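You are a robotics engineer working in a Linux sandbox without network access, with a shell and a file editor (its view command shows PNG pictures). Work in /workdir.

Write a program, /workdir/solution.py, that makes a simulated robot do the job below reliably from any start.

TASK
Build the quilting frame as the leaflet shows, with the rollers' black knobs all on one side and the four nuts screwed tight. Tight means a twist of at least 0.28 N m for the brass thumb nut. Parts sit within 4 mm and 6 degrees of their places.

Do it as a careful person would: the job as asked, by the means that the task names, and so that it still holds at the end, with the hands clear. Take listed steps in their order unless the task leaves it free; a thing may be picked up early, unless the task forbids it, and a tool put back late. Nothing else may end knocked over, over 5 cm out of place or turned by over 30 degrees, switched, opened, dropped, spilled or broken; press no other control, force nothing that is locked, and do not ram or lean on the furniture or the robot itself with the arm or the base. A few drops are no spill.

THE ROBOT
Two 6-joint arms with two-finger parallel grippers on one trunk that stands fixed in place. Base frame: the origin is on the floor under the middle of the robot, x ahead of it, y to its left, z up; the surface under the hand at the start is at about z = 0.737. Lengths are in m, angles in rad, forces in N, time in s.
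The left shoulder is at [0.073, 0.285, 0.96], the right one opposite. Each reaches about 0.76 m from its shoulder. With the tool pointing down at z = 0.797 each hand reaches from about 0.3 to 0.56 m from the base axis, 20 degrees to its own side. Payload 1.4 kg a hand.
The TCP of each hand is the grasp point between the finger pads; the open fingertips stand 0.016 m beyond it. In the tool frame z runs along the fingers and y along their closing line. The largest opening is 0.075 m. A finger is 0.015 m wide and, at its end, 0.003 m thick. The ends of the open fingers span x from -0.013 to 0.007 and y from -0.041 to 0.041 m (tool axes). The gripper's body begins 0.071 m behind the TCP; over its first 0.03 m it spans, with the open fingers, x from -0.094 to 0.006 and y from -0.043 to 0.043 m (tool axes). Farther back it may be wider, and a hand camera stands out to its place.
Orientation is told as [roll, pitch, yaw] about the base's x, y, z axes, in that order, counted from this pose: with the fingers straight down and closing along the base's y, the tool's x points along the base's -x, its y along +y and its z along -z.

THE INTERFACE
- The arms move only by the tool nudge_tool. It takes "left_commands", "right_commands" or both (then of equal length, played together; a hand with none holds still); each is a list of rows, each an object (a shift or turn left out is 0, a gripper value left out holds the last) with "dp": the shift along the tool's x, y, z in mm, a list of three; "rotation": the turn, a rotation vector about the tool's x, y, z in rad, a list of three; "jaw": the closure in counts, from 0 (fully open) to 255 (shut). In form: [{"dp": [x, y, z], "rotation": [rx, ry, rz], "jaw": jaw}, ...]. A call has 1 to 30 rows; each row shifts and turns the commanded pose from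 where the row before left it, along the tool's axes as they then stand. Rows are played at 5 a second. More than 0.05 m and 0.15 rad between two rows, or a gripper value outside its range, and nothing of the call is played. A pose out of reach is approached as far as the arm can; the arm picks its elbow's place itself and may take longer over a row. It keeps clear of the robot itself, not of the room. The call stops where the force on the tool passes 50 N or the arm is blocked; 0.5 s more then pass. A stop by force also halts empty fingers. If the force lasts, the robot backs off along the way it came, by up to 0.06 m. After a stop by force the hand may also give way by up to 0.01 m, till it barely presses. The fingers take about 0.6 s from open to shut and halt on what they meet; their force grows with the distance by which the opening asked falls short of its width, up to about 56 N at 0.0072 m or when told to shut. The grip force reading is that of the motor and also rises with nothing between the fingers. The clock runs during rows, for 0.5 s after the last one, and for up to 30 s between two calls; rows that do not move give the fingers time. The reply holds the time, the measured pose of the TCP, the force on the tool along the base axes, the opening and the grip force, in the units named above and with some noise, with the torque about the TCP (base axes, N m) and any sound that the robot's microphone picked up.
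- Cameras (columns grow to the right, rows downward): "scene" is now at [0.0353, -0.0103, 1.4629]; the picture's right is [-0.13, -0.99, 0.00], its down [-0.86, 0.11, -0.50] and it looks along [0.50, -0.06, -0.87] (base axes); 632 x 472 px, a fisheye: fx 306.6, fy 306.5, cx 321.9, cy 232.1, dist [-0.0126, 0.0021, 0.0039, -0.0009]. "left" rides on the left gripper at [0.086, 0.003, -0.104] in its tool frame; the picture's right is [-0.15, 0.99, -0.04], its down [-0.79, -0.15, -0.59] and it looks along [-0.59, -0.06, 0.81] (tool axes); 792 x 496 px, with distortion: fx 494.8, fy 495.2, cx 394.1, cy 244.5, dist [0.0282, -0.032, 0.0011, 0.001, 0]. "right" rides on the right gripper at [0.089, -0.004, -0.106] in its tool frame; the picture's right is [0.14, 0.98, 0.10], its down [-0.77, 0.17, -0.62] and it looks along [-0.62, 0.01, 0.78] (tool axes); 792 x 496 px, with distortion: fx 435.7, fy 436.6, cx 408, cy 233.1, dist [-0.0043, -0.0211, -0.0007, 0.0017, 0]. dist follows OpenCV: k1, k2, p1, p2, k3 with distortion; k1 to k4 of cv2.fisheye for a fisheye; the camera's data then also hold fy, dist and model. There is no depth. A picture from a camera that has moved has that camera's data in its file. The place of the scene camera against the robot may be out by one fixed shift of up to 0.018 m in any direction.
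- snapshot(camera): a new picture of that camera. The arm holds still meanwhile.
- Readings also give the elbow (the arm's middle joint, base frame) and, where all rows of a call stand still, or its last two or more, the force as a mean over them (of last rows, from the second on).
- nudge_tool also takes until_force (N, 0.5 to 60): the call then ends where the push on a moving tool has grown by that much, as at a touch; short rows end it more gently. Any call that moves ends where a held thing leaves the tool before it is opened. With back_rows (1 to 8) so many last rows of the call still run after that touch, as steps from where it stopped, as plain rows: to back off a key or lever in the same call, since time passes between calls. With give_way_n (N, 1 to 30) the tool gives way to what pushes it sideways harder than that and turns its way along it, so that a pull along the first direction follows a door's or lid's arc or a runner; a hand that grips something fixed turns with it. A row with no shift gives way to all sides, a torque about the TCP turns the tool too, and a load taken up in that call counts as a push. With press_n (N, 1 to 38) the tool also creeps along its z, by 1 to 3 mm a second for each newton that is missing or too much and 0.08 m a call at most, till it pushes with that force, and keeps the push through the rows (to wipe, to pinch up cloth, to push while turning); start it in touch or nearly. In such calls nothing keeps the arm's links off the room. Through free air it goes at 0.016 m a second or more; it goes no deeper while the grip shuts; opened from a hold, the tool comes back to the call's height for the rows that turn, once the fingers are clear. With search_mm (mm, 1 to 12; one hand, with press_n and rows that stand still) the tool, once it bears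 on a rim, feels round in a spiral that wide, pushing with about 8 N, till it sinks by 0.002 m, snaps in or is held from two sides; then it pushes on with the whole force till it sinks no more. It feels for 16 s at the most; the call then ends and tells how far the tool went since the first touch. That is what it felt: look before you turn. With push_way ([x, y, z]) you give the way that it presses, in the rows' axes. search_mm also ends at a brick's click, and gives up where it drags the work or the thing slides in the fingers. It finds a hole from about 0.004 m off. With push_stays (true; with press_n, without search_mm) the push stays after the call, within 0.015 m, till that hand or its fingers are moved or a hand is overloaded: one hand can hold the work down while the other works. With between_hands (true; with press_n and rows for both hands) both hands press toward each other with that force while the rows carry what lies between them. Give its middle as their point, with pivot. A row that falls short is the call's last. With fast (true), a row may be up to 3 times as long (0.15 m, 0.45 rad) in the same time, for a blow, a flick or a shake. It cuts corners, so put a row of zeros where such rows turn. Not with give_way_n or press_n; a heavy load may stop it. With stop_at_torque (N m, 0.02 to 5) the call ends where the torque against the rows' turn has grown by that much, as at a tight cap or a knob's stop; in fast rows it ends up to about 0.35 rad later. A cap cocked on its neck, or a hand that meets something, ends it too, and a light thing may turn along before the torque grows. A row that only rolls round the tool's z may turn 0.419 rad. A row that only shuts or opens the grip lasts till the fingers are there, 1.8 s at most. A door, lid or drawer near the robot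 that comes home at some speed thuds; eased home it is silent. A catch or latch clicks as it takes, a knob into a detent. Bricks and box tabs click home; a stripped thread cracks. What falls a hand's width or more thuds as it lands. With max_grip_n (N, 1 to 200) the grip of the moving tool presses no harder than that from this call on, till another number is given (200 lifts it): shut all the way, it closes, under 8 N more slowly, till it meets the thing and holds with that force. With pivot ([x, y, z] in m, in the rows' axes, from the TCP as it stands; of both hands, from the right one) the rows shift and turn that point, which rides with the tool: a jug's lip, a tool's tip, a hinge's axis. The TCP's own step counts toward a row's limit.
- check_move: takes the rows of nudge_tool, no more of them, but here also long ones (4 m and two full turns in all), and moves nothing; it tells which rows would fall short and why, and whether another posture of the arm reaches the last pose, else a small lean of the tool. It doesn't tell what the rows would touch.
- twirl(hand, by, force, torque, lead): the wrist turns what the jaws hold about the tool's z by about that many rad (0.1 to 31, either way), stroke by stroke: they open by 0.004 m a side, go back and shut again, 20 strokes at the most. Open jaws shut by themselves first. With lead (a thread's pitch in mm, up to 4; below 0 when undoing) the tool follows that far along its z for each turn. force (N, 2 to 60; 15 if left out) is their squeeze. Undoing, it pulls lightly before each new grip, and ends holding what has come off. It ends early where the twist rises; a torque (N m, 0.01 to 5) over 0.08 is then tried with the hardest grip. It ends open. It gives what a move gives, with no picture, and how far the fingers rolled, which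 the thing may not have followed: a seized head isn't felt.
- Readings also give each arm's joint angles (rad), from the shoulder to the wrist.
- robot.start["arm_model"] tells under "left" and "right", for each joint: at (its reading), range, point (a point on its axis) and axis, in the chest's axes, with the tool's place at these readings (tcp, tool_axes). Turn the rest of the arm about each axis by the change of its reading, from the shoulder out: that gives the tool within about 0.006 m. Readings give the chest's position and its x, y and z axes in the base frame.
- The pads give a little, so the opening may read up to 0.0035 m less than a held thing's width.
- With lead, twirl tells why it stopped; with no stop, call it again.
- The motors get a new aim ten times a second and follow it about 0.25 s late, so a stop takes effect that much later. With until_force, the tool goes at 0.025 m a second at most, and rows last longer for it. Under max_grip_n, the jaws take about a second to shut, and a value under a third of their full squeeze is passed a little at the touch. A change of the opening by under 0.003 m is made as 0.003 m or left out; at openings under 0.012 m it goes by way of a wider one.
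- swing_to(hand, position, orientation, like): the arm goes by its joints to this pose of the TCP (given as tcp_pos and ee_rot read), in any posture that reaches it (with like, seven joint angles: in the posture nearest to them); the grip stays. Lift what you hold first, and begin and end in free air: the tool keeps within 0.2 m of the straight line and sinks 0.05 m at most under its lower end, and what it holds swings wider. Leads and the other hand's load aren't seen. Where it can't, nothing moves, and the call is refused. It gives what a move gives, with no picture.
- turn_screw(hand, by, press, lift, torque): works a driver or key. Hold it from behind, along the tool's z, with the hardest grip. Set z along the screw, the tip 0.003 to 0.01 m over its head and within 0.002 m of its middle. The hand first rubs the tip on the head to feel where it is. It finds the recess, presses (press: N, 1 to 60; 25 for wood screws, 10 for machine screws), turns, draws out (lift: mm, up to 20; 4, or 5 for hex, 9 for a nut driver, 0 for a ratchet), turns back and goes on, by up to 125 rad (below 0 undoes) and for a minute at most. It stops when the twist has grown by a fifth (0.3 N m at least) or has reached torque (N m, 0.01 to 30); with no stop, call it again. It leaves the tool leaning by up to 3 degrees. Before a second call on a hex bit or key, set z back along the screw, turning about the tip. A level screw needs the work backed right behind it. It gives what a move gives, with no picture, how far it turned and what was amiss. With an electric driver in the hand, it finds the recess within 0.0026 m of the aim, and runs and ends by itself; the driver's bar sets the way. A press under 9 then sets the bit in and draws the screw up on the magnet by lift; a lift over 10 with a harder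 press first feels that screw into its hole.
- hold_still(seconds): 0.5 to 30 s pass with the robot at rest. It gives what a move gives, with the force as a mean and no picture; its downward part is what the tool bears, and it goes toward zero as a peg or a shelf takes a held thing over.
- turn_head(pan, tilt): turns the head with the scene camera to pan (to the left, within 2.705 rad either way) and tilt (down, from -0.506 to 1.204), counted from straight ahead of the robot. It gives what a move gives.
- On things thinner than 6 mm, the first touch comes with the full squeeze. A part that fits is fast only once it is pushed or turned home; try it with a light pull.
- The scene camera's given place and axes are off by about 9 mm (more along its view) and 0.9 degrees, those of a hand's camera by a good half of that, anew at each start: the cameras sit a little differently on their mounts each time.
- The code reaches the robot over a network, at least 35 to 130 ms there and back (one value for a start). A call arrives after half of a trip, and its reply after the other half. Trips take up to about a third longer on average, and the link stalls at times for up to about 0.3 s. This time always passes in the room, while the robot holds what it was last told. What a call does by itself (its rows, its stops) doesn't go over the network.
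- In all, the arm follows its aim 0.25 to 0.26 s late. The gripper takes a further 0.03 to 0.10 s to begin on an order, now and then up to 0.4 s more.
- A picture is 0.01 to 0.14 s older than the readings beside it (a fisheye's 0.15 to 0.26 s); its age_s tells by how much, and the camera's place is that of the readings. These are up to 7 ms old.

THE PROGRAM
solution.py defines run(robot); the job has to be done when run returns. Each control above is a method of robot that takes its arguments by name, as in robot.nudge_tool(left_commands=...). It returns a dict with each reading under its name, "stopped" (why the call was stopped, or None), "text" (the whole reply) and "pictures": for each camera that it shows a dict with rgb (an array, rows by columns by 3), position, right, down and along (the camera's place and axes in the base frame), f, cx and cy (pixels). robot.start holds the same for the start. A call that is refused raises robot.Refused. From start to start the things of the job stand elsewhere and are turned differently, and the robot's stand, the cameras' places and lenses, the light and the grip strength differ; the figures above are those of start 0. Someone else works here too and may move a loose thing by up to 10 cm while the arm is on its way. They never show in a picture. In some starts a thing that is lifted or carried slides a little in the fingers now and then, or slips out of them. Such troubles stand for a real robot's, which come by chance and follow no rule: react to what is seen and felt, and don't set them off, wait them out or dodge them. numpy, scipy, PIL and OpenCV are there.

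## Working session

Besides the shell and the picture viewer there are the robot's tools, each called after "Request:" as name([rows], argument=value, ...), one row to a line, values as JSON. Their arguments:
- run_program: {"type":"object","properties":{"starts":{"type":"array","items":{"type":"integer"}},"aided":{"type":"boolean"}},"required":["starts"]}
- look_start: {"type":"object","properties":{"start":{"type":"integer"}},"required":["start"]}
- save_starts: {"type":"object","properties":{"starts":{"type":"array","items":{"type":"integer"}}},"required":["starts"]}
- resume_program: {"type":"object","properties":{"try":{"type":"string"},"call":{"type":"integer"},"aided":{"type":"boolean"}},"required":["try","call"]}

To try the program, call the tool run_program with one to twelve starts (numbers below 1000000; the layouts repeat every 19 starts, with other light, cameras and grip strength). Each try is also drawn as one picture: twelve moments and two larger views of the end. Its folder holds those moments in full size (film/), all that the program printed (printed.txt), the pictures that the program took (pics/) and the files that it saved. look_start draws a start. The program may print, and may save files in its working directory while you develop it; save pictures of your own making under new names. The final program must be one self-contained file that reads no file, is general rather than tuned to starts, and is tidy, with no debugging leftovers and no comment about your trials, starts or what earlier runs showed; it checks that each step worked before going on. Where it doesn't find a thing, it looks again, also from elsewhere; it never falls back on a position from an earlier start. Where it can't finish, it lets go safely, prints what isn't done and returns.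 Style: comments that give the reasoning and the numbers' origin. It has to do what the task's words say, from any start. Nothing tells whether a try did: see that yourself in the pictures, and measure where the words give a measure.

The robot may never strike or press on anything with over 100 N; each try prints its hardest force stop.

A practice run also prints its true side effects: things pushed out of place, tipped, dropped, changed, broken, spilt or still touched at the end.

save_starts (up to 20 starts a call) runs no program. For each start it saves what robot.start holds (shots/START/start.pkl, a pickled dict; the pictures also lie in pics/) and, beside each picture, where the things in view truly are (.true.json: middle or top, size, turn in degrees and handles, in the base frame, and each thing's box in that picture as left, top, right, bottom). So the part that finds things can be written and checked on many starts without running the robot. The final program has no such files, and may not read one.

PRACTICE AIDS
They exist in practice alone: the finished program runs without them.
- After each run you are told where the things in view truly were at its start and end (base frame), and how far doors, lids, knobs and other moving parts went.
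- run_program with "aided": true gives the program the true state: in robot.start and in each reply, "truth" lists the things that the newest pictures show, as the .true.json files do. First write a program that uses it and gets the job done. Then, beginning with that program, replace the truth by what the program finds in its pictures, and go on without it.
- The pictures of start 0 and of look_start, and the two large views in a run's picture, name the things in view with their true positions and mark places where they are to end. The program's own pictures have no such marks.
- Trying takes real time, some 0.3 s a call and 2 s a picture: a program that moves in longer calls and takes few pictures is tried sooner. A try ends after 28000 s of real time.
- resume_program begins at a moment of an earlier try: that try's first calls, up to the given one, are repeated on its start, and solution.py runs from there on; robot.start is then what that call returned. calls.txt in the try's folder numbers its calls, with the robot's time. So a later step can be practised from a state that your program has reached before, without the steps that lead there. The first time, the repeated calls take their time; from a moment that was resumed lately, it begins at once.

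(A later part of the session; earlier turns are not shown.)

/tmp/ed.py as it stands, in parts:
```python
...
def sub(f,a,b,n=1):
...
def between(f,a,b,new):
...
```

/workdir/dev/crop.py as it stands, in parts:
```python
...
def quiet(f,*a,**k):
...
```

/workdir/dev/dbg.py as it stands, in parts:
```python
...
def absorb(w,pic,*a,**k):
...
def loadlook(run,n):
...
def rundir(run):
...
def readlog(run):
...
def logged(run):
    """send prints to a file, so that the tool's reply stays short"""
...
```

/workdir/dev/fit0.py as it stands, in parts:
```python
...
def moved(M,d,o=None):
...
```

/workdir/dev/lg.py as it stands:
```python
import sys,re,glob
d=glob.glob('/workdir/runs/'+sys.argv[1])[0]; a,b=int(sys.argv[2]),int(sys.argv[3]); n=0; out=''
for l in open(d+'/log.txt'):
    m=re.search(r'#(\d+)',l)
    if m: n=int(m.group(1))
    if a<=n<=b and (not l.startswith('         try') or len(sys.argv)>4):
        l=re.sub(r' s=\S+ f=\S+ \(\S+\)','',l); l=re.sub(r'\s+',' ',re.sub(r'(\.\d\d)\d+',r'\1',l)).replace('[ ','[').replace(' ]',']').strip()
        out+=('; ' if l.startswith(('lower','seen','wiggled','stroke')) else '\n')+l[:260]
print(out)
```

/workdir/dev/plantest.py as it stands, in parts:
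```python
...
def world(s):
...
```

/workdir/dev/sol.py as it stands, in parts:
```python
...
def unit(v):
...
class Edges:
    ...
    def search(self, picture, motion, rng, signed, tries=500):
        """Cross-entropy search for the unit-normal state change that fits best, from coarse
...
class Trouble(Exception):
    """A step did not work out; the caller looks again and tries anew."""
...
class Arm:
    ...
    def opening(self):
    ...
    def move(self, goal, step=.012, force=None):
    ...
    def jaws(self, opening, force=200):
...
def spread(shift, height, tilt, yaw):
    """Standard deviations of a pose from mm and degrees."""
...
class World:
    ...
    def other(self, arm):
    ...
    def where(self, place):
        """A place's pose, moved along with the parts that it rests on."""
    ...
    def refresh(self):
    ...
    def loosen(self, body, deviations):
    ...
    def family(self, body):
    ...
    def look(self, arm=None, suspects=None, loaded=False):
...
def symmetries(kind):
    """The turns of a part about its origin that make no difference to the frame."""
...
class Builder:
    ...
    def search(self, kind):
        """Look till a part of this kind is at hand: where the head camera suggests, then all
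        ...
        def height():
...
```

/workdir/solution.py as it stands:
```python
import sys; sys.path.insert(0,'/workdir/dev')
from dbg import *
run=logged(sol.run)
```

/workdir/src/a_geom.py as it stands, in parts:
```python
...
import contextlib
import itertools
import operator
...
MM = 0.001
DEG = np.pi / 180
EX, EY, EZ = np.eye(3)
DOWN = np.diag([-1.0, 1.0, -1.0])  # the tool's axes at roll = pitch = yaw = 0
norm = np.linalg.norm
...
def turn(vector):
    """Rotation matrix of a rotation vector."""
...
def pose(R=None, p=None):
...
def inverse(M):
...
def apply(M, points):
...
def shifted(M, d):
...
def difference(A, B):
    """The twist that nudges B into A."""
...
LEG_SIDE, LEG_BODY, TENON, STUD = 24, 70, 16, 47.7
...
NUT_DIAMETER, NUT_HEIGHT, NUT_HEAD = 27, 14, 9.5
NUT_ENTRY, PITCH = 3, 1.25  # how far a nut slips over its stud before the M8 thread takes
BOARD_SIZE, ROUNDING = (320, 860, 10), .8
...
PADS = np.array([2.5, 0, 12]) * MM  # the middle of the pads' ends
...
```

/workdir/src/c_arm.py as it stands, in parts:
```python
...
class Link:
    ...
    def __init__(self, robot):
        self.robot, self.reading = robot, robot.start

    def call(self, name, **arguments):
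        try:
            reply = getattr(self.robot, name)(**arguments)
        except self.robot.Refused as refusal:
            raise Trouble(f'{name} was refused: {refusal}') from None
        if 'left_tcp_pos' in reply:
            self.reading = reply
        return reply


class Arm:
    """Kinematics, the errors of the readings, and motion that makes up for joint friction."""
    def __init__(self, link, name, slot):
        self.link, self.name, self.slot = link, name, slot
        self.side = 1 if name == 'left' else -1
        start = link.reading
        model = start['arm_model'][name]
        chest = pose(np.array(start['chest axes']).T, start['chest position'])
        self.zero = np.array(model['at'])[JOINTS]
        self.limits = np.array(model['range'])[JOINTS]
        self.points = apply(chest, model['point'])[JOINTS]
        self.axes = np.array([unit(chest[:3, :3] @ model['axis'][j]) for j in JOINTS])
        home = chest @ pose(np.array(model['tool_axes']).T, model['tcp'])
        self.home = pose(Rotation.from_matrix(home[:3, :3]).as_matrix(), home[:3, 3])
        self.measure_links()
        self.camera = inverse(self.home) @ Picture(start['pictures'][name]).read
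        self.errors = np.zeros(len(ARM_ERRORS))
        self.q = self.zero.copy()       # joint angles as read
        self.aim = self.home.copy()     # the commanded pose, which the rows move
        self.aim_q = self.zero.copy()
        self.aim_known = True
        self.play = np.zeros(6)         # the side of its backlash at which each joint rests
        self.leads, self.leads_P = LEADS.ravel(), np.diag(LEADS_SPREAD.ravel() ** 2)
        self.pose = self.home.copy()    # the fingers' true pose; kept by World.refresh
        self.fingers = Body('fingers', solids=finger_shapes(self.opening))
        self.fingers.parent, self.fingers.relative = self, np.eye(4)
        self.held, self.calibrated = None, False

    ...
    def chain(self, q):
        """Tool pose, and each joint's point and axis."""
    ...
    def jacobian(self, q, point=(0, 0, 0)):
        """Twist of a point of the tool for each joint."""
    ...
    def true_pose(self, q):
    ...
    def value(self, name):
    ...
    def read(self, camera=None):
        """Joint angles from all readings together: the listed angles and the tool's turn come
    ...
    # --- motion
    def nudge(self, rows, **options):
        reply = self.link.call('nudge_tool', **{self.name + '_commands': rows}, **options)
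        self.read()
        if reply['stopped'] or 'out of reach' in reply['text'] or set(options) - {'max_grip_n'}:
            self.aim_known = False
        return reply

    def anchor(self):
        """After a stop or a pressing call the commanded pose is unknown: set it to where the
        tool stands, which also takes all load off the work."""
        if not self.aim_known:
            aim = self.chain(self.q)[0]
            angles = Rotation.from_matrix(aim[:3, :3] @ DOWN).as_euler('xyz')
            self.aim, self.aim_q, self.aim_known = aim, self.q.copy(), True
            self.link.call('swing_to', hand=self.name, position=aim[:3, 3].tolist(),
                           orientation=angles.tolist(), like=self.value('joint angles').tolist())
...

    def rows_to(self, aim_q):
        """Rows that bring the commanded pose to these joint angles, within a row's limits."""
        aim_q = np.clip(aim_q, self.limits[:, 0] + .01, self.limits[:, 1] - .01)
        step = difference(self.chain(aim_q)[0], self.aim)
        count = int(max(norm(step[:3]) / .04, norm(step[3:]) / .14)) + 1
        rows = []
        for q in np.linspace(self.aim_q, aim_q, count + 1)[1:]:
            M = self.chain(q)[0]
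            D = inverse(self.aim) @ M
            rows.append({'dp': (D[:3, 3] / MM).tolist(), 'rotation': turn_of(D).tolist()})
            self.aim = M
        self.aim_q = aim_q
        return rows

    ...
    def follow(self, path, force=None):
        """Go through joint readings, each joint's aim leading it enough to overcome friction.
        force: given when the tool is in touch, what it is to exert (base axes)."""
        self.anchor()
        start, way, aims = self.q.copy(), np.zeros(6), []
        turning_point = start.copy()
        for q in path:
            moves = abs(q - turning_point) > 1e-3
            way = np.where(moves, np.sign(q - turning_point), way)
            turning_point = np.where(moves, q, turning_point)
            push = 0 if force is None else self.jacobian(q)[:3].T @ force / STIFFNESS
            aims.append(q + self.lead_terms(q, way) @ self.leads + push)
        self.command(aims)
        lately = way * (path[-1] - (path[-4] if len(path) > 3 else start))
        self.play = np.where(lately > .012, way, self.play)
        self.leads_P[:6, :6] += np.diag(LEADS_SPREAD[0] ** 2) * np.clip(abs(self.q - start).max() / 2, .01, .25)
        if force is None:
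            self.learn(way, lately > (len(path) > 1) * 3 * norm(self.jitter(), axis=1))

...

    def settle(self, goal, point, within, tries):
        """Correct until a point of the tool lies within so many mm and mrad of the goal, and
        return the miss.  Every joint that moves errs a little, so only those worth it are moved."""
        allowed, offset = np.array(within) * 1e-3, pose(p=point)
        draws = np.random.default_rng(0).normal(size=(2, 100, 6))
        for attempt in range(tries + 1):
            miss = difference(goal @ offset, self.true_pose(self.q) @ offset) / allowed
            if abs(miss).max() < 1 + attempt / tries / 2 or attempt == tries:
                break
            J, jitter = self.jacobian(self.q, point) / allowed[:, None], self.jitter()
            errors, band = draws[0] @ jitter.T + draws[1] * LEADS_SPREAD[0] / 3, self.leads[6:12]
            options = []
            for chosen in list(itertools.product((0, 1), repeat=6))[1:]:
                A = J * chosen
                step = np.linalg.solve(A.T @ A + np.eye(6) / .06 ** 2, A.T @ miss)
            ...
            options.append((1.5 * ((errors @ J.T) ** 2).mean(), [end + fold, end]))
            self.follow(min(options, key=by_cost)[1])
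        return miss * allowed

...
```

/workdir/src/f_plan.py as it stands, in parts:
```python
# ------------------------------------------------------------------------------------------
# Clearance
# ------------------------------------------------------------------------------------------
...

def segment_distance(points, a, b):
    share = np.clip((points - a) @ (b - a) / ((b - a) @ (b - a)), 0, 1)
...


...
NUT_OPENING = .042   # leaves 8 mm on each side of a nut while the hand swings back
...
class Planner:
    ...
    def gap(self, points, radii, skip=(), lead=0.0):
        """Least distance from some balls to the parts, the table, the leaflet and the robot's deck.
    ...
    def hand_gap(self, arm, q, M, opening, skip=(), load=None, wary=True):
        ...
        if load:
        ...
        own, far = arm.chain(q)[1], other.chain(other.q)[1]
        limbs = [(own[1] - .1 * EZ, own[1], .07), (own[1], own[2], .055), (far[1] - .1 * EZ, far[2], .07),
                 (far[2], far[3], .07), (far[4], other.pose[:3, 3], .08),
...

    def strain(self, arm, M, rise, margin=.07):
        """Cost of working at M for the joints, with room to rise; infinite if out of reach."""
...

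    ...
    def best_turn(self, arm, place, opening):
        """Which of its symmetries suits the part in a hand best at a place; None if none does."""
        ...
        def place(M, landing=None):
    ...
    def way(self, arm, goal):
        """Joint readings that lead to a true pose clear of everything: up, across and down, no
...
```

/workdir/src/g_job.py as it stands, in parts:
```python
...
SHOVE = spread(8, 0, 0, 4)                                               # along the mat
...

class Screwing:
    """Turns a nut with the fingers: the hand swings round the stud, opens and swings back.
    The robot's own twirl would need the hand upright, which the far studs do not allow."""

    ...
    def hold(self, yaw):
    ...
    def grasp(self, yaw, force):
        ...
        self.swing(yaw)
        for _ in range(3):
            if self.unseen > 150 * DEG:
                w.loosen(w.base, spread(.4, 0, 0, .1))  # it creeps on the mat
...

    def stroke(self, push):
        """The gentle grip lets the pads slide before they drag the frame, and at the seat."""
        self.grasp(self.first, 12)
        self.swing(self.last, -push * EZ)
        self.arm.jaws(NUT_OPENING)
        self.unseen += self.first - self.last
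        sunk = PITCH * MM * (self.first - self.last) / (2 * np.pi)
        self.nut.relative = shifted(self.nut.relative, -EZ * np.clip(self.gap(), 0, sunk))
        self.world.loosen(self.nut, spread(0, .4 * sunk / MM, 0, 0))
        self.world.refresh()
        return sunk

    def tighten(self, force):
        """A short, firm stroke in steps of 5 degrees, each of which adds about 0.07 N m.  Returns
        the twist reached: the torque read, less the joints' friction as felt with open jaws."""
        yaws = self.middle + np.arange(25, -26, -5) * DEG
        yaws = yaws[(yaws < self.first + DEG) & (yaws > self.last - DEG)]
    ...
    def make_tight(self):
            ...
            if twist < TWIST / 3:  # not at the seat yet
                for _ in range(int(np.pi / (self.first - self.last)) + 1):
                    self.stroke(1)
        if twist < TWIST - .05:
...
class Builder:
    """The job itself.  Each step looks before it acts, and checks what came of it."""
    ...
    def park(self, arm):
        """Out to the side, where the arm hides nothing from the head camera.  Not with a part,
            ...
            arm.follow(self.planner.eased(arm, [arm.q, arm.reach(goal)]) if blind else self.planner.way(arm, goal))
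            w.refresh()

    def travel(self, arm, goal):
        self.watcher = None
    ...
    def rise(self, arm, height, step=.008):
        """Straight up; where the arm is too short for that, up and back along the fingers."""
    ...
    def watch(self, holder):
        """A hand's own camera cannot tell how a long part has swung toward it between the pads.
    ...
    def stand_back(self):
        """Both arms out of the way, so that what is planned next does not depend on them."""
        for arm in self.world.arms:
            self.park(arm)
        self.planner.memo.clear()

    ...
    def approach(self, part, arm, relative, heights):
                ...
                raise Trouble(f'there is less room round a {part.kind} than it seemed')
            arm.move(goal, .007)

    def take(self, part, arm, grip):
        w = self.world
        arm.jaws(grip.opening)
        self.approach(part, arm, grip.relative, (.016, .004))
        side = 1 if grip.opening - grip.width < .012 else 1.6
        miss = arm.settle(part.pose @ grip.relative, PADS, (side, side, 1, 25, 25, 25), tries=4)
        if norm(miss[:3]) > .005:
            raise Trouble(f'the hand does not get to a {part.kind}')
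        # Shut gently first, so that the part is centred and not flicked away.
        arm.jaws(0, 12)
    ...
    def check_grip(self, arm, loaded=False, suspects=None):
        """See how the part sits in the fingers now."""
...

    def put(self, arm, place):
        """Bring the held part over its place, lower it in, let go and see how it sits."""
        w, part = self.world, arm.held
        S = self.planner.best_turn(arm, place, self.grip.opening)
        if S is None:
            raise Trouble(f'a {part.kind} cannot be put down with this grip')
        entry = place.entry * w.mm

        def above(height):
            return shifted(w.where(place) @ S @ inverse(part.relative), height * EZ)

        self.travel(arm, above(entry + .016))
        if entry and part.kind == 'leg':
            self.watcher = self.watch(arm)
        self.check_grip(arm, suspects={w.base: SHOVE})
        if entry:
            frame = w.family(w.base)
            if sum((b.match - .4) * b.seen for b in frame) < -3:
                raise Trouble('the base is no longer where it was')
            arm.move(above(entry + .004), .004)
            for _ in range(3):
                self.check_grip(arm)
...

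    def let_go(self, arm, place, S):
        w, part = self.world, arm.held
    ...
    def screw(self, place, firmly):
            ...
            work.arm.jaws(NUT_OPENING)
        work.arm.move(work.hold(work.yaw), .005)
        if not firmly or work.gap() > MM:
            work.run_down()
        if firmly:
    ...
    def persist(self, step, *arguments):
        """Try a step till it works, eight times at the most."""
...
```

```bash
cd /workdir && python - <<'E'
import sys,re; sys.path.insert(0,'/workdir/dev')
from dbg import *
for d in sorted(glob.glob('/workdir/runs/02[39]*')):
    run=os.path.basename(d); L=readlog(run); out=[]
    for i,(n,k,r) in enumerate(L):
        if r.get('stopped') and 'left the tool' in r['stopped']:
            s='left' if '(left' in r['stopped'] else 'right'
            out.append('%d r%s/%d w%.0f>%.0f'%(i,re.search(r'row (\d+)',r['stopped']).group(1),len(k[s+'_commands']),L[i-1][2].get(s+'_grip_width',0)*1000,r[s+'_grip_width']*1000))
    if out: print(run[4:],' | '.join(out[:6]))
E
python dev/lg.py 029_start148 878 970 | tr '\n' ' ' | sed -E 's/look #([0-9]+) [a-z]+ cam [0-9.]+mm [0-9.]+deg/#\1/g' | cut -c1-900; grep -h "twist" runs/02[39]*/log.txt | cut -c12-100 | awk 'NR%2==0' | head -24
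```

```text
start116 1036 r19/28 w25>0
start132 895 r22/30 w25>0
start134 1030 r19/30 w26>0 | 1044 r18/30 w26>0 | 1065 r17/30 w26>1 | 1078 r30/30 w26>0 | 1093 r15/30 w26>0 | 1107 r23/30 w26>2
start141 838 r24/24 w26>0
start142 329 r8/30 w0>0 | 881 r6/6 w24>0 | 902 r6/6 w24>0 | 926 r10/30 w0>0 | 1301 r20/30 w25>0
start146 910 r22/30 w26>0 | 924 r19/30 w26>0 | 937 r19/30 w26>0 | 1089 r27/30 w26>0 | 1103 r18/30 w26>0 | 1119 r18/30 w26>0
start148 965 r20/30 w25>0 | 979 r20/30 w25>4 | 992 r22/30 w25>0 | 1006 r23/30 w25>0
start73 552 r30/30 w26>0
 #878 nut16:0.61/52[-0.6 -0.1 -1.][-0.2 0.1 -0.] sits [-0.6 -0.1 -1. -2.7 2.3 -0.] 0.61 SCREW left [10. 92.5 -107.5] 0.00 #881 nut16:0.63/50 #884; stroke 0 6.5 6.8 #893; stroke 1 5.9 6.1 #900; stroke 2 5.2 5.4 #907; stroke 3 4.6 4.7 #913; stroke 4 3.9 4.0 #920 nut16:0.63/53; stroke 5 3.2 3.3 #927; stroke 6 2.6 2.6 #935; stroke 7 1.8 1.9 #942; stroke 8 1.2 1.2 #948; stroke 9 0.5 0.5 #956; stroke 10 0.0 -0.2 #962 #965 nudge_tool: stopped in row 20 (left hand): the held thing left the tool; the commanded pose is now the measured one stopped in row 20 (left hand): the held thing left the tool; the commanded pose is now the measured one Trying again, as the left arm stopped: stopped in row 20 (left hand): the held thing left the tool; the commanded pose is now the measured one. #970 SCREW left [10. 92.5 -107.5] 0.00 
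 40 0.15 [0.0, 0.11, 0.16, 0.22, 0.27, 0.33, 0.38, 0.37, 0.28, 0.23, 0.31] gap -0.0
 40 0.1 [0.0, 0.28, 0.3, 0.33, 0.4, 0.44, 0.32, 0.24, 0.23, 0.32, 0.35] gap -0.2
 40 0.12 [0.0, 0.43, 0.33, 0.25, 0.2, 0.27, 0.39, 0.3, 0.23, 0.22, 0.37] gap 0.1
 40 0.16 [0.0, 0.28, 0.37, 0.42, 0.45] gap 0.3
 40 0.1 [0.0, 0.26, 0.36, 0.43, 0.42] gap -0.0
 40 0.16 [0.0, 0.38, 0.4, 0.49, 0.46] gap 0.3
 40 0.11 [0.0, 0.43, 0.51] gap -0.0
 40 0.12 [0.0, 0.32, 0.37, 0.31, 0.42, 0.48] gap 0.0
 200 0.14 [0.0, 0.41, 0.48] gap -0.6
 40 0.15 [0.0, 0.18, 0.28, 0.23, 0.29, 0.36, 0.44, 0.49] gap -0.2
 200 0.16 [0.0, 0.34, 0.43, 0.55] gap 0.1
 200 0.13 [0.0, 0.47, 0.44] gap -0.1
 40 0.17 [0.0, 0.11, 0.12, 0.21, 0.3, 0.39, 0.52, 0.64] gap 0.0
 200 0.18 [0.0, 0.6, 0.63] gap -0.1
 40 0.13 [0.0, 0.52, 0.6] gap -0.1
 200 0.15 [0.0, 0.3, 0.43, 0.41] gap 0.0
 200 0.16 [0.0, 0.23, 0.39, 0.45, 0.54] gap -0.1
 200 0.12 [0.0, 0.48, 0.52] gap -0.1
 40 0.13 [0.0, 0.4, 0.36, 0.66, 0.77] gap -0.1
 40 0.13 [0.0, 0.44, 0.34, 0.45] gap -0.2
```

```bash
cd /workdir && cp -r src /tmp/src_029 && cat dev/ed.py && cat > /tmp/e1.py <<'E'
import sys; sys.path.insert(0,'/workdir/dev')
from ed import *
f='c_arm.py'
sub(f,'''        self.robot, self.reading = robot, robot.start
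''','''        self.robot, self.reading = robot, robot.start
        self.adrift = set()  # the arms whose commanded pose is not known
''')
sub(f,'''            self.reading = reply
        return reply
''','''            self.reading = reply
        if reply.get('stopped') or 'out of reach' in reply['text']:
            self.adrift = {'left', 'right'}  # a stop of one arm also resets the other's aim
        return reply
''')
sub(f,'''        self.aim_known = True
        self.play''','''        self.play''')
between(f,'    def nudge(self','    def rows_to','''    def nudge(self, rows, **options):
        reply = self.link.call('nudge_tool', **{self.name + '_commands': rows}, **options)
        self.read()
        return reply

    def anchor(self):
        """Set the commanded pose to where the tool stands."""
        self.aim, self.aim_q = self.chain(self.q)[0], self.q.copy()
        self.link.adrift.discard(self.name)
        angles = Rotation.from_matrix(self.aim[:3, :3] @ DOWN).as_euler('xyz')
        self.link.call('swing_to', hand=self.name, position=self.aim[:3, 3].tolist(),
                       orientation=angles.tolist(), like=self.value('joint angles').tolist())
        self.read()

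''')
sub(f,'''                self.aim_known = False
                raise
            if not self.aim_known:
''','''                self.link.adrift.add(self.name)
                raise
            if self.name in self.link.adrift:
''')
sub(f,'''        self.anchor()
        start, way''','''        if self.name in self.link.adrift:
            self.anchor()
        start, way''')
between(f,'    def settle(self','            errors, band','''    def settle(self, goal, point, within, tries, slant=EZ, force=None):
        """Correct until a point of the tool lies within so many mm and mrad of the goal, and
        return the miss.  Every joint that moves errs a little, so only those worth it are moved.
        slant: the direction, with z = 1, along which a miss counts as one of height."""
        allowed, offset = np.array(within) * 1e-3, pose(p=point)
        measure = (np.eye(6) - np.outer(np.r_[slant - EZ, 0, 0, 0], np.eye(6)[2])) / allowed[:, None]
        draws = np.random.default_rng(0).normal(size=(2, 100, 6))
        for attempt in range(tries + 1):
            miss = measure @ difference(goal @ offset, self.true_pose(self.q) @ offset)
            if abs(miss).max() < 1 + attempt / tries / 2 or attempt == tries:
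                break
            J, jitter = measure @ self.jacobian(self.q, point), self.jitter()
''')
sub(f,'self.follow(min(options, key=by_cost)[1])','self.follow(min(options, key=by_cost)[1], force)')
sub('a_geom.py','NUT_ENTRY, PITCH = 3, 1.25','NUT_ENTRY, PITCH = 4, 1.25')
E
python /tmp/e1.py; grep -n "aim_known" src/*.py dev/mock.py dev/dry.py
```

```text
import re
def sub(f,a,b,n=1):
    p='/workdir/src/'+f; s=open(p).read()
    assert s.count(a)>=1,(f,a)
    assert n!=1 or s.count(a)==1,(f,a,s.count(a))
    open(p,'w').write(s.replace(a,b))
def between(f,a,b,new):
    p='/workdir/src/'+f; s=open(p).read()
    i=s.index(a); j=s.index(b,i) if b else len(s)
    open(p,'w').write(s[:i]+new+s[j:])
```

```bash
cd /workdir && cat > /tmp/e2.py <<'E'
import sys; sys.path.insert(0,'/workdir/dev')
from ed import *
f='f_plan.py'
between(f,'        limbs = [(own[1] - .1','    def strain','''        own_limbs = [(own[1] - .1 * EZ, own[1], .07), (own[1], own[2], .055)]
        far_limbs = [(far[1] - .1 * EZ, far[2], .07), (far[2], far[3], .07), (far[3], far[4], .07),
                     (far[4], other.pose[:3, 3], .08), (far[5], apply(other.pose, other.camera[:3, 3]), .04)]
        # The robot stops when the axes of two links come within 12 cm; these radii keep 15.
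        links = np.linspace(own[1:5], own[2:], 6).reshape(-1, 3)
        return min(gap, limb_gap(points[outer], radii[outer], own_limbs + far_limbs), limb_gap(links, .08, far_limbs))

''')
between(f,'def segment_distance','# ------------------------------------------------------------------------------------------\n# Planning','''def limb_gap(points, radii, limbs):
    """Least distance from some balls to limbs, each given by its two ends and its radius."""
    gaps = []
    for a, b, radius in limbs:
        share = np.clip((points - a) @ (b - a) / ((b - a) @ (b - a)), 0, 1)
        gaps.append((norm(points - a - share[:, None] * (b - a), axis=1) - radii).min() - radius)
    return min(gaps)


''')
f='g_job.py'
between(f,'    def stroke(self','    def tighten','''    def stroke(self, push):
        """The gentle grip lets the pads slide before they drag the frame, and at the seat.  There
        they roll off the nut after some 100 degrees, so the last strokes are shorter."""
        lead = PITCH * MM / (2 * np.pi)
        angle = min(self.first - self.last, max(70 * DEG, (self.gap() - .2 * MM) / lead))
        self.grasp(self.middle + angle / 2, 12)
        self.swing(self.middle - angle / 2, -push * EZ)
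        self.arm.jaws(NUT_OPENING)
        self.unseen += angle
        sunk = lead * angle
        self.nut.relative = shifted(self.nut.relative, -EZ * np.clip(self.gap(), 0, sunk))
        self.world.loosen(self.nut, spread(0, .4 * sunk / MM, 0, 0))
        self.world.refresh()
        return sunk

''')
sub(f,'''                for _ in range(int(np.pi / (self.first - self.last)) + 1):
''','''                for _ in range(3):
''')
between(f,'class Screwing:','    """Turns a nut','''class Lowering:
    """Brings a held part down into its place.  The wrist is far too soft to slide a part that
    bears on a rim, so after a miss the part is lifted and aimed anew."""
    HOVER = .003  # over a rim: heights are known to about 1 mm, and corrections err by as much

    def __init__(self, world, arm, place, symmetry, look):
        self.world, self.arm, self.part, self.look = world, arm, arm.held, look
        self.place, self.symmetry, self.entry = place, symmetry, place.entry * world.mm
        self.end = -EZ * TENON * world.mm * (place.kind == 'leg')  # the point that has to fit

    def seat(self):
        return self.world.where(self.place) @ self.symmetry

    def above(self, height):
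        """The hand's pose with the part so high over its seat."""
        return shifted(self.seat() @ inverse(self.part.relative), height * EZ)

    def height(self):
        return (self.arm.true_pose(self.arm.q) @ self.part.relative - self.seat())[2, 3]

    def swing(self):
        """How the part's end moves for each radian of the shoulder."""
        return self.arm.jacobian(self.arm.q, apply(self.part.relative, self.end))[:3, 1]

    def aim(self, rim, aside, force):
        """Hover where the shoulder alone will bring the end to the middle of its opening."""
        yaw = dict(leg=20, nut=200).get(self.part.kind, 6)
        for _ in range(4):
            self.look()
            before, slant = self.arm.q, self.swing() / self.swing()[2]
            self.arm.settle(shifted(self.above(rim), aside + self.HOVER * slant), apply(self.part.relative, self.end),
                            (.5, .5, 1.3, 20, 20, yaw), 5, slant, force)
            if self.arm.q is before:
                break

    def dip(self, height):
        """Down by the shoulder alone: friction keeps the other joints exactly where they are,
        whereas a straight move strays by a millimetre or two."""
        step = np.eye(6)[1] * (height - self.height()) / self.swing()[2]
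        self.arm.follow([self.arm.q + step / 2, self.arm.q + step], 0 * EZ)
        print('      dip', round(self.height() * 1000, 1))

    def lower(self, push=0.0):
        """Straight down in stages, till the part stays behind."""
        for stage in itertools.chain([.006], itertools.repeat(.011)):
            goal = max(self.height() - stage, -.003)
            self.arm.move(self.above(goal), .004, -push * EZ)
            print('      lower', round(goal * 1000, 1), round(self.height() * 1000, 1))
            if goal == -.003 or self.height() > goal + .6 * stage:
                return

    def insert(self):
        """Returns whether the part got home, or so near that it will fall the rest of the way."""
        rim, home = self.entry, np.clip(self.entry / 4, .002, .005)
        for attempt in range(9):
            inside = rim < self.entry - .005
            # A picture can be a millimetre out, so later tries go round the aim.
            aside = turn(2.4 * attempt * EZ)[:, 0] * (0 if inside or attempt < 2 else .6 + attempt / 8) * MM
            self.arm.move(self.above(rim + self.HOVER + MM), .004, 0 * EZ if attempt else None)
            if inside:
                self.lower(min(2 * attempt, 6))
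            else:
                self.aim(rim, aside, None)
                for depth in (.004, .006):
                    if self.height() > max(rim - .003, home):
                        self.dip(rim - depth)
                if self.height() < rim - .002:
                    self.lower()
            self.look(loaded=True)
            print('      seen', round(self.height() * 1000, 1))
            if self.height() < home:
                return True
            rim = self.height() if self.height() < self.entry - .005 else max(self.height(), self.entry)
            self.world.loosen(self.world.base, spread(.5, 0, 0, .2))
        return False


class Screwing:
''')
between(f,'    def put(self, arm, place):','    def let_go','''    def put(self, arm, place):
        """Bring the held part over its place, lower it in, let go and see how it sits."""
        w, part = self.world, arm.held
        symmetry = self.planner.best_turn(arm, place, self.grip.opening)
        if symmetry is None:
            raise Trouble(f'a {part.kind} cannot be put down with this grip')
        work = Lowering(w, arm, place, symmetry, functools.partial(self.check_grip, arm))
        self.travel(arm, work.above(work.entry + .016))
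        if place.entry and part.kind == 'leg':
            self.watcher = self.watch(arm)
        self.check_grip(arm, suspects={w.base: SHOVE})
        if not place.entry:
            work.lower()
        elif sum((b.match - .4) * b.seen for b in w.family(w.base)) < -3:
            raise Trouble('the base is no longer where it was')
        elif not work.insert():
            self.rise(arm, work.entry + .012 - work.height(), .004)
            raise Trouble(f'a {part.kind} does not go in')
        self.let_go(arm, place, symmetry)

''')
sub('a_geom.py','import itertools','import functools\nimport itertools')
sub(f,'''            arm.move(goal, .007)

    def take''','''            arm.move(goal, .007)
            if height == heights[0]:
                self.line_up(arm, goal)

    @staticmethod
    def line_up(arm, goal):
        """Before the fingertips go down beside a part: one that lands on it can flick it away."""
        if norm(arm.settle(goal, PADS, (2.5, 2.5, 3, 50, 50, 50), tries=4)[:3]) > .007:
            raise Trouble(f'the {arm.name} hand does not get where it should')

    def take''')
sub(f,'''        work.arm.move(work.hold(work.yaw), .005)
        if not firmly or work.gap() > MM:
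''','''        self.line_up(work.arm, shifted(work.hold(work.yaw), .018 * EZ))
        work.arm.move(work.hold(work.yaw), .005)
        if work.gap() > .6 * MM:
''')
sub(f,'''            w.refresh()

    def travel''','''            arm.anchor()  # rows are relative, so their small errors add up
            w.refresh()

    def travel''')
sub(f,'''        for arm in self.world.arms:
            self.park(arm)
        self.planner.memo.clear()''','''        for arm in sorted(self.world.arms, key=lambda arm: arm is not self.watcher):
            self.park(arm)
        self.watcher = None
        self.planner.memo.clear()''')
E
python /tmp/e2.py; cat dev/build.sh; sed -n 1,200p dev/mock.py | head -90
```

```text
#!/bin/bash
cd /workdir && cat src/[a-z]_*.py > dev/sol.py && python3 -m py_compile dev/sol.py
"""A crude offline stand-in for the robot, to catch errors in the program's logic."""
import sys; sys.path.insert(0,'/workdir/dev')
from dbg import *
import dbg, plantest
RGB={MAT:(70,92,120),TABLE:(190,185,180),DARK:(104,92,80),LIGHT:(165,152,125),BRASS:(150,135,70),STEEL:(170,190,215),CLOTH:(175,195,200),BLACK:(45,50,60),HOLE:(30,28,25),FINGER:(48,55,60),UNKNOWN:(80,80,90)}
RGB=np.array([RGB[i] for i in range(11)],float)
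class Mock:
    class Refused(Exception): pass
    def __init__(s,n,drop=()):
        s.w,T,st=plantest.world(n); w=s.w; s.start=st; s.cams=st['pictures']; s.t=0; s.drop=list(drop); s.lifts=0
        for k in ('rail','keeper'):
            for b,t in zip(w.known(k),[t for t in T if NAMES[t['name']]==k]):
                if t['tilt']>45: w.put(b,w.board,w.rest(k,b.pose@pose(turn(np.pi/2*EX))),np.zeros(6))
        s.q={a:a.zero.copy() for a in w.arms}; s.aim={a:a.home.copy() for a in w.arms}; s.open={a:.075 for a in w.arms}; s.mom={a:0 for a in w.arms}
        s.places=frame_places(w.base); s.on={}; s.grab={a:None for a in w.arms}; s.rays={}
    def reply(s,**k):
        r=dict(stopped=None,text='t:',t=s.t,**k)
        for a in s.w.arms:
            M=a.chain(s.q[a])[0]; n=a.name+'_'
            r.update({n+'tcp_pos':M[:3,3],n+'ee_rot':Rotation.from_matrix(M[:3,:3]@DOWN).as_euler('xyz'),n+'contact_force':[0,0,0],n+'moment':[0,0,s.mom[a]],n+'grip_width':s.open[a],n+'grip_force':40*bool(s.grab[a]),n+'joint angles':np.insert(s.q[a],2,0)})
        return r
    def go(s,a):
        w=s.w; t=a.solve(s.aim[a]); assert t is not None; y0=yaw_of(a.pose)
        lo,hi=(a.lead_terms(s.q[a],k*np.ones(6))@LEADS.ravel() for k in(1,-1))
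        q=np.clip(s.q[a],t-lo,t-hi); a.play=np.clip(a.play+(q-a.q)/BACKLASH,-1,1); s.q[a]=a.q=q; w.refresh(); b=s.grab[a]
        if b in s.on:
            d=(y0-yaw_of(a.pose)+np.pi)%(2*np.pi)-np.pi; seat=(LEG_BODY+RAIL_HEIGHT+KEEPER_HEIGHT+NUT_HEIGHT/2)*MM
            if b.relative[2,3]>seat: b.relative=shifted(b.relative,-EZ*d*PITCH*MM/2/np.pi)
            else: s.on[b]=min(s.on[b]+d,s.force/100+.05); s.mom[a]=s.on[b]
        elif b and s.lifts in s.drop and b.pose[2,3]>w.board.pose[2,3]+.09:
            s.drop.remove(s.lifts); s.grab[a]=None; s.open[a]=0; R=turn(EZ*w.rng.uniform(0,6))@turn(ATTITUDES[b.kind][w.rng.integers(len(ATTITUDES[b.kind]))][0])
            w.put(b,w.board,w.rest(b.kind,pose(R,apply(w.base.pose,[0,0,.02]))),np.zeros(6)); print('! dropped',b.kind,b.pose[2,2])
    def jaw(s,a,o):
        w=s.w; b=s.grab[a]; s.t+=1
        if b and o>s.open[a]:
            s.grab[a]=None; s.mom[a]=0
            if b not in s.on:
                p=min((p for p in s.places if p.kind==b.kind),key=lambda p:norm((w.where(p)-b.pose)[:3,3]))
                if norm((w.where(p)-b.pose)[:3,3])<.007:
                    M=min((w.where(p)@S for S in symmetries(b.kind)),key=lambda M:norm(difference(M,b.pose))); print('   mock: set',difference(b.pose,M)*1000)
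                    w.put(b,w.base,M,np.zeros(6))
                    if b.kind=='nut': s.on[b]=0
                else:
                    up=b.pose[:3,:3]@max([*np.eye(3),*-np.eye(3)],key=lambda e:(b.pose[2,:3]@e)/abs(b.bounds[1]@e))
                    M=turned(b.pose,unit(np.cross(up,EZ))*np.arccos(min(1,up[2])),b.pose[:3,3]) if b.kind not in('leg','roller') else b.pose
                    w.put(b,w.board,M if M[2,3]>w.base.pose[2,3]+.06 else w.rest(b.kind,M),np.zeros(6))
        elif not b and o<s.open[a]:
            hit=lambda b:np.min([[cast([b],apply(a.pose,[x*MM,k*s.open[a]/2,z*MM]),[-k*a.pose[:3,1]])[0][0] for x in(-2,2,6) for z in(8,15)] for k in(1,-1)],1)
            for b in sorted(w.known()[2:],key=lambda b:hit(b).sum()):
                d=hit(b)
                if d.sum()<s.open[a]-o:
                    s.grab[a]=b; o=s.open[a]-d.sum()-.001
                    if b not in s.on: w.put(b,a,shifted(b.pose,a.pose[:3,1]*(d[0]-d[1])/2),np.zeros(6)); s.lifts+=1
                    break
        elif b: return
        s.open[a]=o
    def nudge_tool(s,left_commands=None,right_commands=None,max_grip_n=None,**k):
        if max_grip_n: s.force=min(max_grip_n,56)
        for a,rows in zip(s.w.arms,(left_commands,right_commands)):
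            assert rows is None or 0<len(rows)<=30
            for r in rows or ():
                dp,dr=np.array(r.get('dp',[0,0,0]))*MM,r.get('rotation',[0,0,0]); assert norm(dp)<=.05 and norm(dr)<=.15,(dp,dr)
                s.aim[a]=s.aim[a]@pose(turn(dr),dp); s.go(a); s.t+=.2
                if 'jaw' in r: s.jaw(a,.075*(1-r['jaw']/255))
        s.t+=.6; return s.reply()
    def swing_to(s,hand,position,orientation,like):
        a=s.w.arms[hand=='right']; s.aim[a]=pose(Rotation.from_euler('xyz',orientation).as_matrix()@DOWN,position); s.go(a); return s.reply()
    def turn_head(s,pan,tilt): return s.reply()
    def hold_still(s,seconds): return s.reply()
    def snapshot(s,camera):
        w=s.w; d=dict(s.cams[camera]); a=None if camera=='scene' else w.arms[camera=='right']
        if a: M=a.chain(a.q)[0]@a.camera; a.fingers.solids=finger_shapes(s.open[a])
        else: M=pose(turn(EY*1.05)@np.array([[0,0,1],[-1,0,0],[0,-1,0]]),d['position'])
        for x in w.arms: x.held=s.grab[x]
        d.update(right=M[:3,0],down=M[:3,1],along=M[:3,2],position=M[:3,3]); p=Picture(d,a); w.aim_camera(p); W,H=p.size; scn=w.scenery(p)
        def shade(px):
            _,o,m,n=cast(scn,p.pose[:3,3],p.rays(px)); return RGB[m]*(.62+.38*n[:,2].clip(0)+.08*n[:,0])[:,None]
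        g=np.stack(np.meshgrid(np.arange(0,W,4)+1.5,np.arange(0,H,4)+1.5),-1); im=np.float32(shade(g.reshape(-1,2)).reshape(*g.shape[:2],3))
        e=(cv2.dilate(im,np.ones((3,3)))-cv2.erode(im,np.ones((3,3)))).max(2)>6; im=cv2.resize(im,(W,H),interpolation=0); e=cv2.resize(np.uint8(e),(W,H),interpolation=0)>0
        im[e]=shade(np.argwhere(e)[:,::-1]); d['rgb']=np.uint8((cv2.GaussianBlur(im,(0,0),.8)+w.rng.normal(0,1.5,im.shape)).clip(0,255))
        return dict(stopped=None,text='t:',pictures={camera:d})
if __name__=='__main__':
    n=int(sys.argv[1]); d='/tmp/mock%d'%n; os.system('rm -rf %s; mkdir %s'%(d,d)); os.chdir(d)
    m=Mock(n,map(int,sys.argv[2:])); logged(sol.run)(m); print('robot time',m.t)
```

```bash
cd /workdir && sed -i 's/(2.5, 2.5, 3, 50, 50, 50), tries=4)/(1.6, 1.6, 3, 50, 50, 50), tries=4)/' src/g_job.py && bash dev/build.sh && cat > dev/stub6.py <<'E'
import sys; sys.path.insert(0,'/workdir/dev')
from dbg import *
def job(robot):
    b=Builder(robot); b.persist(b.survey); b.persist(b.prepare)
    for p in b.places[:6]: b.persist(b.fit,p)
    b.stand_back()
run=logged(job)
E
cp dev/stub6.py solution.py
```

```text
(no output)
```

Request:
run_program(starts=[133,143,144,139], aided=true)

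```text
start 133: the program ran to its end; ended at 550 s after 328 calls; force stops 0; side effects: none; picture: runs/030_start133/film.png
truly, at the start (base frame, m): frame leg middle [0.249, -0.373, 0.814], turned 86.0 degrees; frame leg middle [0.315, -0.377, 0.814], turned 86.0 degrees; frame leg middle [0.382, -0.381, 0.814], turned 86.0 degrees; frame leg middle [0.448, -0.385, 0.814], turned 86.0 degrees; notched rail middle [0.416, 0.18, 0.758], turned 169.0 degrees; notched rail middle [0.461, -0.455, 0.748], turned 6.0 degrees; quilt roller middle [0.396, 0.37, 0.763], turned -4.0 degrees; quilt roller middle [0.392, 0.314, 0.763], turned -4.0 degrees; quilt roller middle [0.388, 0.257, 0.763], turned -4.0 degrees; keeper bar middle [0.396, -0.304, 0.752], turned 173.0 degrees; keeper bar middle [0.214, -0.274, 0.752], turned 89.0 degrees; brass thumb nut middle [0.271, 0.118, 0.753], turned -53.0 degrees; brass thumb nut middle [0.269, 0.058, 0.753], turned 61.0 degrees; brass thumb nut middle [0.267, -0.017, 0.753], turned 53.0 degrees; brass thumb nut middle [0.258, -0.114, 0.753], turned -17.0 degrees; project board middle [0.372, -0.005, 0.753], turned -94.0 degrees
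truly, at the end (base frame, m): frame leg middle [0.327, -0.126, 0.814], turned 176.0 degrees; frame leg middle [0.343, 0.123, 0.814], turned -94.0 degrees; frame leg middle [0.469, -0.136, 0.814], turned 176.0 degrees; frame leg middle [0.485, 0.114, 0.814], turned -94.0 degrees; notched rail middle [0.415, 0.118, 0.843], turned 176.0 degrees; notched rail middle [0.399, -0.132, 0.843], turned -4.0 degrees; quilt roller middle [0.396, 0.37, 0.763], turned -4.0 degrees; quilt roller middle [0.392, 0.314, 0.763], turned -4.0 degrees; quilt roller middle [0.389, 0.257, 0.763], turned -4.0 degrees; keeper bar middle [0.396, -0.304, 0.752], turned 173.0 degrees; keeper bar middle [0.214, -0.274, 0.752], turned 89.0 degrees; brass thumb nut middle [0.271, 0.118, 0.753], turned -53.0 degrees; brass thumb nut middle [0.269, 0.058, 0.753], turned 61.0 degrees; brass thumb nut middle [0.267, -0.017, 0.753], turned 53.0 degrees; brass thumb nut middle [0.258, -0.114, 0.753], turned -17.0 degrees
real 624 s, cpu 80 s

start 143: the program ran to its end; ended at 911 s after 632 calls; force stops 0; side effects: none; picture: runs/030_start143/film.png
truly, at the start (base frame, m): frame leg middle [0.456, -0.245, 0.81], turned 93.0 degrees; frame leg middle [0.521, -0.242, 0.81], turned 93.0 degrees; frame leg middle [0.586, -0.239, 0.81], turned 93.0 degrees; frame leg middle [0.652, -0.236, 0.81], turned -174.0 degrees; notched rail middle [0.533, 0.332, 0.755], turned 180.0 degrees; notched rail middle [0.718, -0.185, 0.746], turned 97.0 degrees; quilt roller middle [0.521, 0.496, 0.761], turned 3.0 degrees; quilt roller middle [0.524, 0.44, 0.761], turned 3.0 degrees; quilt roller middle [0.526, 0.384, 0.761], turned 3.0 degrees; keeper bar middle [0.575, -0.123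, 0.75], turned 179.0 degrees; keeper bar middle [0.556, -0.158, 0.75], turned 180.0 degrees; brass thumb nut middle [0.433, 0.204, 0.751], turned -131.0 degrees; brass thumb nut middle [0.445, 0.133, 0.751], turned 27.0 degrees; brass thumb nut middle [0.401, 0.094, 0.751], turned 75.0 degrees; brass thumb nut middle [0.408, 0.008, 0.751], turned -67.0 degrees
truly, at the end (base frame, m): frame leg middle [0.497, 0.249, 0.81], turned 93.0 degrees; frame leg middle [0.649, 0.01, 0.81], turned 3.0 degrees; frame leg middle [0.509, 0.003, 0.81], turned 92.0 degrees; frame leg middle [0.637, 0.256, 0.81], turned -87.0 degrees; notched rail middle [0.567, 0.252, 0.839], turned -177.0 degrees; notched rail middle [0.58, 0.006, 0.839], turned 3.0 degrees; quilt roller middle [0.521, 0.496, 0.761], turned 3.0 degrees; quilt roller middle [0.524, 0.44, 0.761], turned 3.0 degrees; quilt roller middle [0.526, 0.384, 0.761], turned 3.0 degrees; keeper bar middle [0.575, -0.123, 0.75], turned 179.0 degrees; keeper bar middle [0.556, -0.158, 0.75], turned 180.0 degrees; brass thumb nut middle [0.433, 0.204, 0.751], turned -131.0 degrees; brass thumb nut middle [0.445, 0.133, 0.751], turned 27.0 degrees; brass thumb nut middle [0.401, 0.094, 0.751], turned 75.0 degrees; brass thumb nut middle [0.408, 0.008, 0.751], turned -67.0 degrees
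real 1102 s, cpu 157 s

start 144: the program ran to its end; ended at 591 s after 386 calls; force stops 0; side effects: none; picture: runs/030_start144/film.png
truly, at the start (base frame, m): frame leg middle [0.35, -0.402, 0.814], turned 87.0 degrees; frame leg middle [0.419, -0.406, 0.814], turned 83.0 degrees; frame leg middle [0.489, -0.41, 0.814], turned -96.0 degrees; notched rail middle [0.494, 0.202, 0.755], turned 172.0 degrees; notched rail middle [0.461, -0.223, 0.755], turned 171.0 degrees; quilt roller middle [0.497, 0.381, 0.761], turned -3.0 degrees; quilt roller middle [0.494, 0.321, 0.761], turned -3.0 degrees; quilt roller middle [0.491, 0.261, 0.761], turned -3.0 degrees; keeper bar middle [0.31, -0.295, 0.749], turned 87.0 degrees; keeper bar middle [0.529, -0.317, 0.749], turned -144.0 degrees; brass thumb nut middle [0.36, 0.072, 0.75], turned 63.0 degrees; brass thumb nut middle [0.331, 0.027, 0.75], turned -14.0 degrees; brass thumb nut middle [0.384, -0.02, 0.75], turned 76.0 degrees; brass thumb nut middle [0.365, -0.078, 0.75], turned 83.0 degrees; project board middle [0.476, -0.014, 0.75], turned -93.0 degrees; frame base middle [0.511, -0.016, 0.753], turned -93.0 degrees
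truly, at the end (base frame, m): frame leg middle [0.429, -0.143, 0.814], turned -93.0 degrees; frame leg middle [0.443, 0.12, 0.814], turned -93.0 degrees; frame leg middle [0.578, -0.151, 0.814], turned -94.0 degrees; frame leg middle [0.593, 0.112, 0.814], turned 177.0 degrees; notched rail middle [0.518, 0.115, 0.845], turned 177.0 degrees; notched rail middle [0.504, -0.147, 0.845], turned 177.0 degrees; quilt roller middle [0.497, 0.381, 0.761], turned -3.0 degrees; quilt roller middle [0.494, 0.321, 0.761], turned -3.0 degrees; quilt roller middle [0.491, 0.261, 0.761], turned -3.0 degrees; keeper bar middle [0.31, -0.295, 0.749], turned 87.0 degrees; keeper bar middle [0.529, -0.317, 0.749], turned -144.0 degrees; brass thumb nut middle [0.36, 0.072, 0.75], turned 63.0 degrees; brass thumb nut middle [0.331, 0.027, 0.75], turned -14.0 degrees; brass thumb nut middle [0.384, -0.02, 0.75], turned 76.0 degrees; brass thumb nut middle [0.365, -0.078, 0.75], turned 83.0 degrees
real 724 s, cpu 109 s

start 139: the program ran to its end; ended at 659 s after 403 calls; force stops 0; side effects: none; picture: runs/030_start139/film.png
truly, at the start (base frame, m): frame leg middle [0.38, -0.323, 0.812], turned 90.0 degrees; frame leg middle [0.448, -0.323, 0.812], turned 90.0 degrees; frame leg middle [0.515, -0.324, 0.812], turned 90.0 degrees; frame leg middle [0.583, -0.324, 0.812], turned 90.0 degrees; notched rail middle [0.477, 0.259, 0.755], turned -178.0 degrees; notched rail middle [0.313, 0.026, 0.746], turned -92.0 degrees; quilt roller middle [0.485, 0.438, 0.761], turned 0.0 degrees; quilt roller middle [0.485, 0.381, 0.761], turned 0.0 degrees; quilt roller middle [0.485, 0.323, 0.761], turned 0.0 degrees; keeper bar middle [0.518, -0.179,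 0.75], turned -172.0 degrees; keeper bar middle [0.493, -0.274, 0.75], turned -180.0 degrees; brass thumb nut middle [0.348, 0.17, 0.751], turned 1.0 degrees; brass thumb nut middle [0.369, 0.12, 0.751], turned 64.0 degrees; brass thumb nut middle [0.374, 0.019, 0.751], turned -76.0 degrees; brass thumb nut middle [0.381, -0.042, 0.751], turned -154.0 degrees; project board middle [0.483, 0.057, 0.751], turned -90.0 degrees
truly, at the end (base frame, m): frame leg middle [0.59, 0.183, 0.812], turned 180.0 degrees; frame leg middle [0.446, 0.184, 0.812], turned 180.0 degrees; frame leg middle [0.589, -0.07, 0.812], turned 180.0 degrees; frame leg middle [0.445, -0.07, 0.812], turned 89.0 degrees; notched rail middle [0.519, 0.183, 0.842], turned 179.0 degrees; notched rail middle [0.517, -0.069, 0.842], turned 180.0 degrees; quilt roller middle [0.485, 0.438, 0.761], turned 0.0 degrees; quilt roller middle [0.485, 0.381, 0.761], turned 0.0 degrees; quilt roller middle [0.485, 0.323, 0.761], turned 0.0 degrees; keeper bar middle [0.519, -0.179, 0.75], turned -172.0 degrees; keeper bar middle [0.493, -0.274, 0.75], turned -180.0 degrees; brass thumb nut middle [0.348, 0.17, 0.751], turned 1.0 degrees; brass thumb nut middle [0.369, 0.12, 0.751], turned 64.0 degrees; brass thumb nut middle [0.374, 0.019, 0.751], turned -76.0 degrees; brass thumb nut middle [0.381, -0.042, 0.751], turned -154.0 degrees
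real 767 s, cpu 123 s
```

```bash
cd /workdir && python dev/stalls.py '030*'; grep -h "^TAKE" runs/030_start143/log.txt | cut -c1-40 | tr '\n' ';'; cat > dev/pecks.py <<'E'
"""for each peck: estimated miss before the dip (radial, tangential; along the arc), miss at the look after, result"""
import sys,re; sys.path.insert(0,'/workdir/dev')
from dbg import *
from crop import quiet
def state(run,n):
    w,pic,a,k=loadlook(run,n)
    with quiet(): w.absorb(pic,*a,**k)
    arm=[x for x in w.arms if x.held][0]; part=arm.held
    p=min((p for p in w.builder.places if p.kind==part.kind),key=lambda p:norm((w.where(p)-part.pose)[:2,3]))
    S=min(symmetries(part.kind),key=lambda S:norm(difference(w.where(p)@S,part.pose)[3:]))
    L=Lowering(w,arm,p,S,None); d=apply(part.pose,L.end)-apply(L.seat(),L.end)-L.entry*EZ; sl=L.swing()/L.swing()[2]
    r=unit(np.r_[part.pose[:2,3]-arm.foot,0]); t=np.cross(EZ,r); e=d-sl*d[2]; rot=difference(part.pose,L.seat())[3:]/DEG
    return np.array([e@r,e@t,d[2]])*1000,np.array([d@r,d@t,d[2]])*1000,rot,np.arccos(-arm.pose[2,2])/DEG,arm.q
for run in sys.argv[2:]:
    n=None;k=None;pre=None
    for l in open(rundir(run)+'/log.txt'):
        t=l.split()
        if not t: continue
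        if t[0]=='look': n=int(t[1][1:])
        if t[0]=='TAKE': k=t[1]; first=True
        if k not in sys.argv[1].split(','): continue
        if t[0]=='dip' and pre is None: pre=n; dips=[]
        if t[0] in('dip','lower') and pre: dips.append(t[-1])
        if t[0]=='seen' and pre:
            a,b=state(run,pre),state(run,n)
            print('*'*first,k,pre,'tilt%.0f'%a[3],a[0],a[2],'->',b[1],*dips[:3],'dq',((b[4]-a[4])*1000).round().astype(int) if b[1][2]>-5 else ''); pre=None; first=False
E
python dev/pecks.py leg,rail 030_start143 030_start139
```

```text
leg 17 with stalls 10 d16 d14 14 d14 d14 14 d13 d9 0 | d13 d13 14 d15 d12 0 | d16 d14 14 d13 d13 14 d16 d14 14 d11 0 | d15 d14 14 d13 d10 0 | d14 d14 15 d17 d11 1 | d14 d14 14 d13 d12 13 d18 d14 14 d17 d14 14 d17 d15 15 d14 d14 14 d17 d15 15 d16 d14 15 d18 d11 0 | d14 d13 14 d14 d14 14 d14 d14 13 d16 d13 0 | d10 9 0 | d15 d14 14 d14 d13 0 | d19 d13 12 d17 d15 15 d16 d16 16 d14 d14 -0
rail 8 with stalls 1 d46 d44 42 d46 d41 1
early 0 with stalls 0 
TAKE early 2.813119983508151 right 47.50;TAKE leg 0 right False 30.00010396087363;TAKE leg 0 left True 37.50000000007467 0;TAKE leg 1 right True 52.500052689711616;TAKE leg 2 left True 60.00002690102471 0;TAKE leg 3 right True 22.50027820934968 ;TAKE rail 4 left True 22.500000000138336;TAKE rail 5 right True 45.00000000005729;Traceback (most recent call last):
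  File "/workdir/dev/pecks.py", line 25, in <module>
    a,b=state(run,pre),state(run,n)
        ~~~~~^^^^^^^^^
  File "/workdir/dev/pecks.py", line 7, in state
    with quiet(): w.absorb(pic,*a,**k)
         ~~~~~^^
TypeError: quiet() missing 1 required positional argument: 'f'
```

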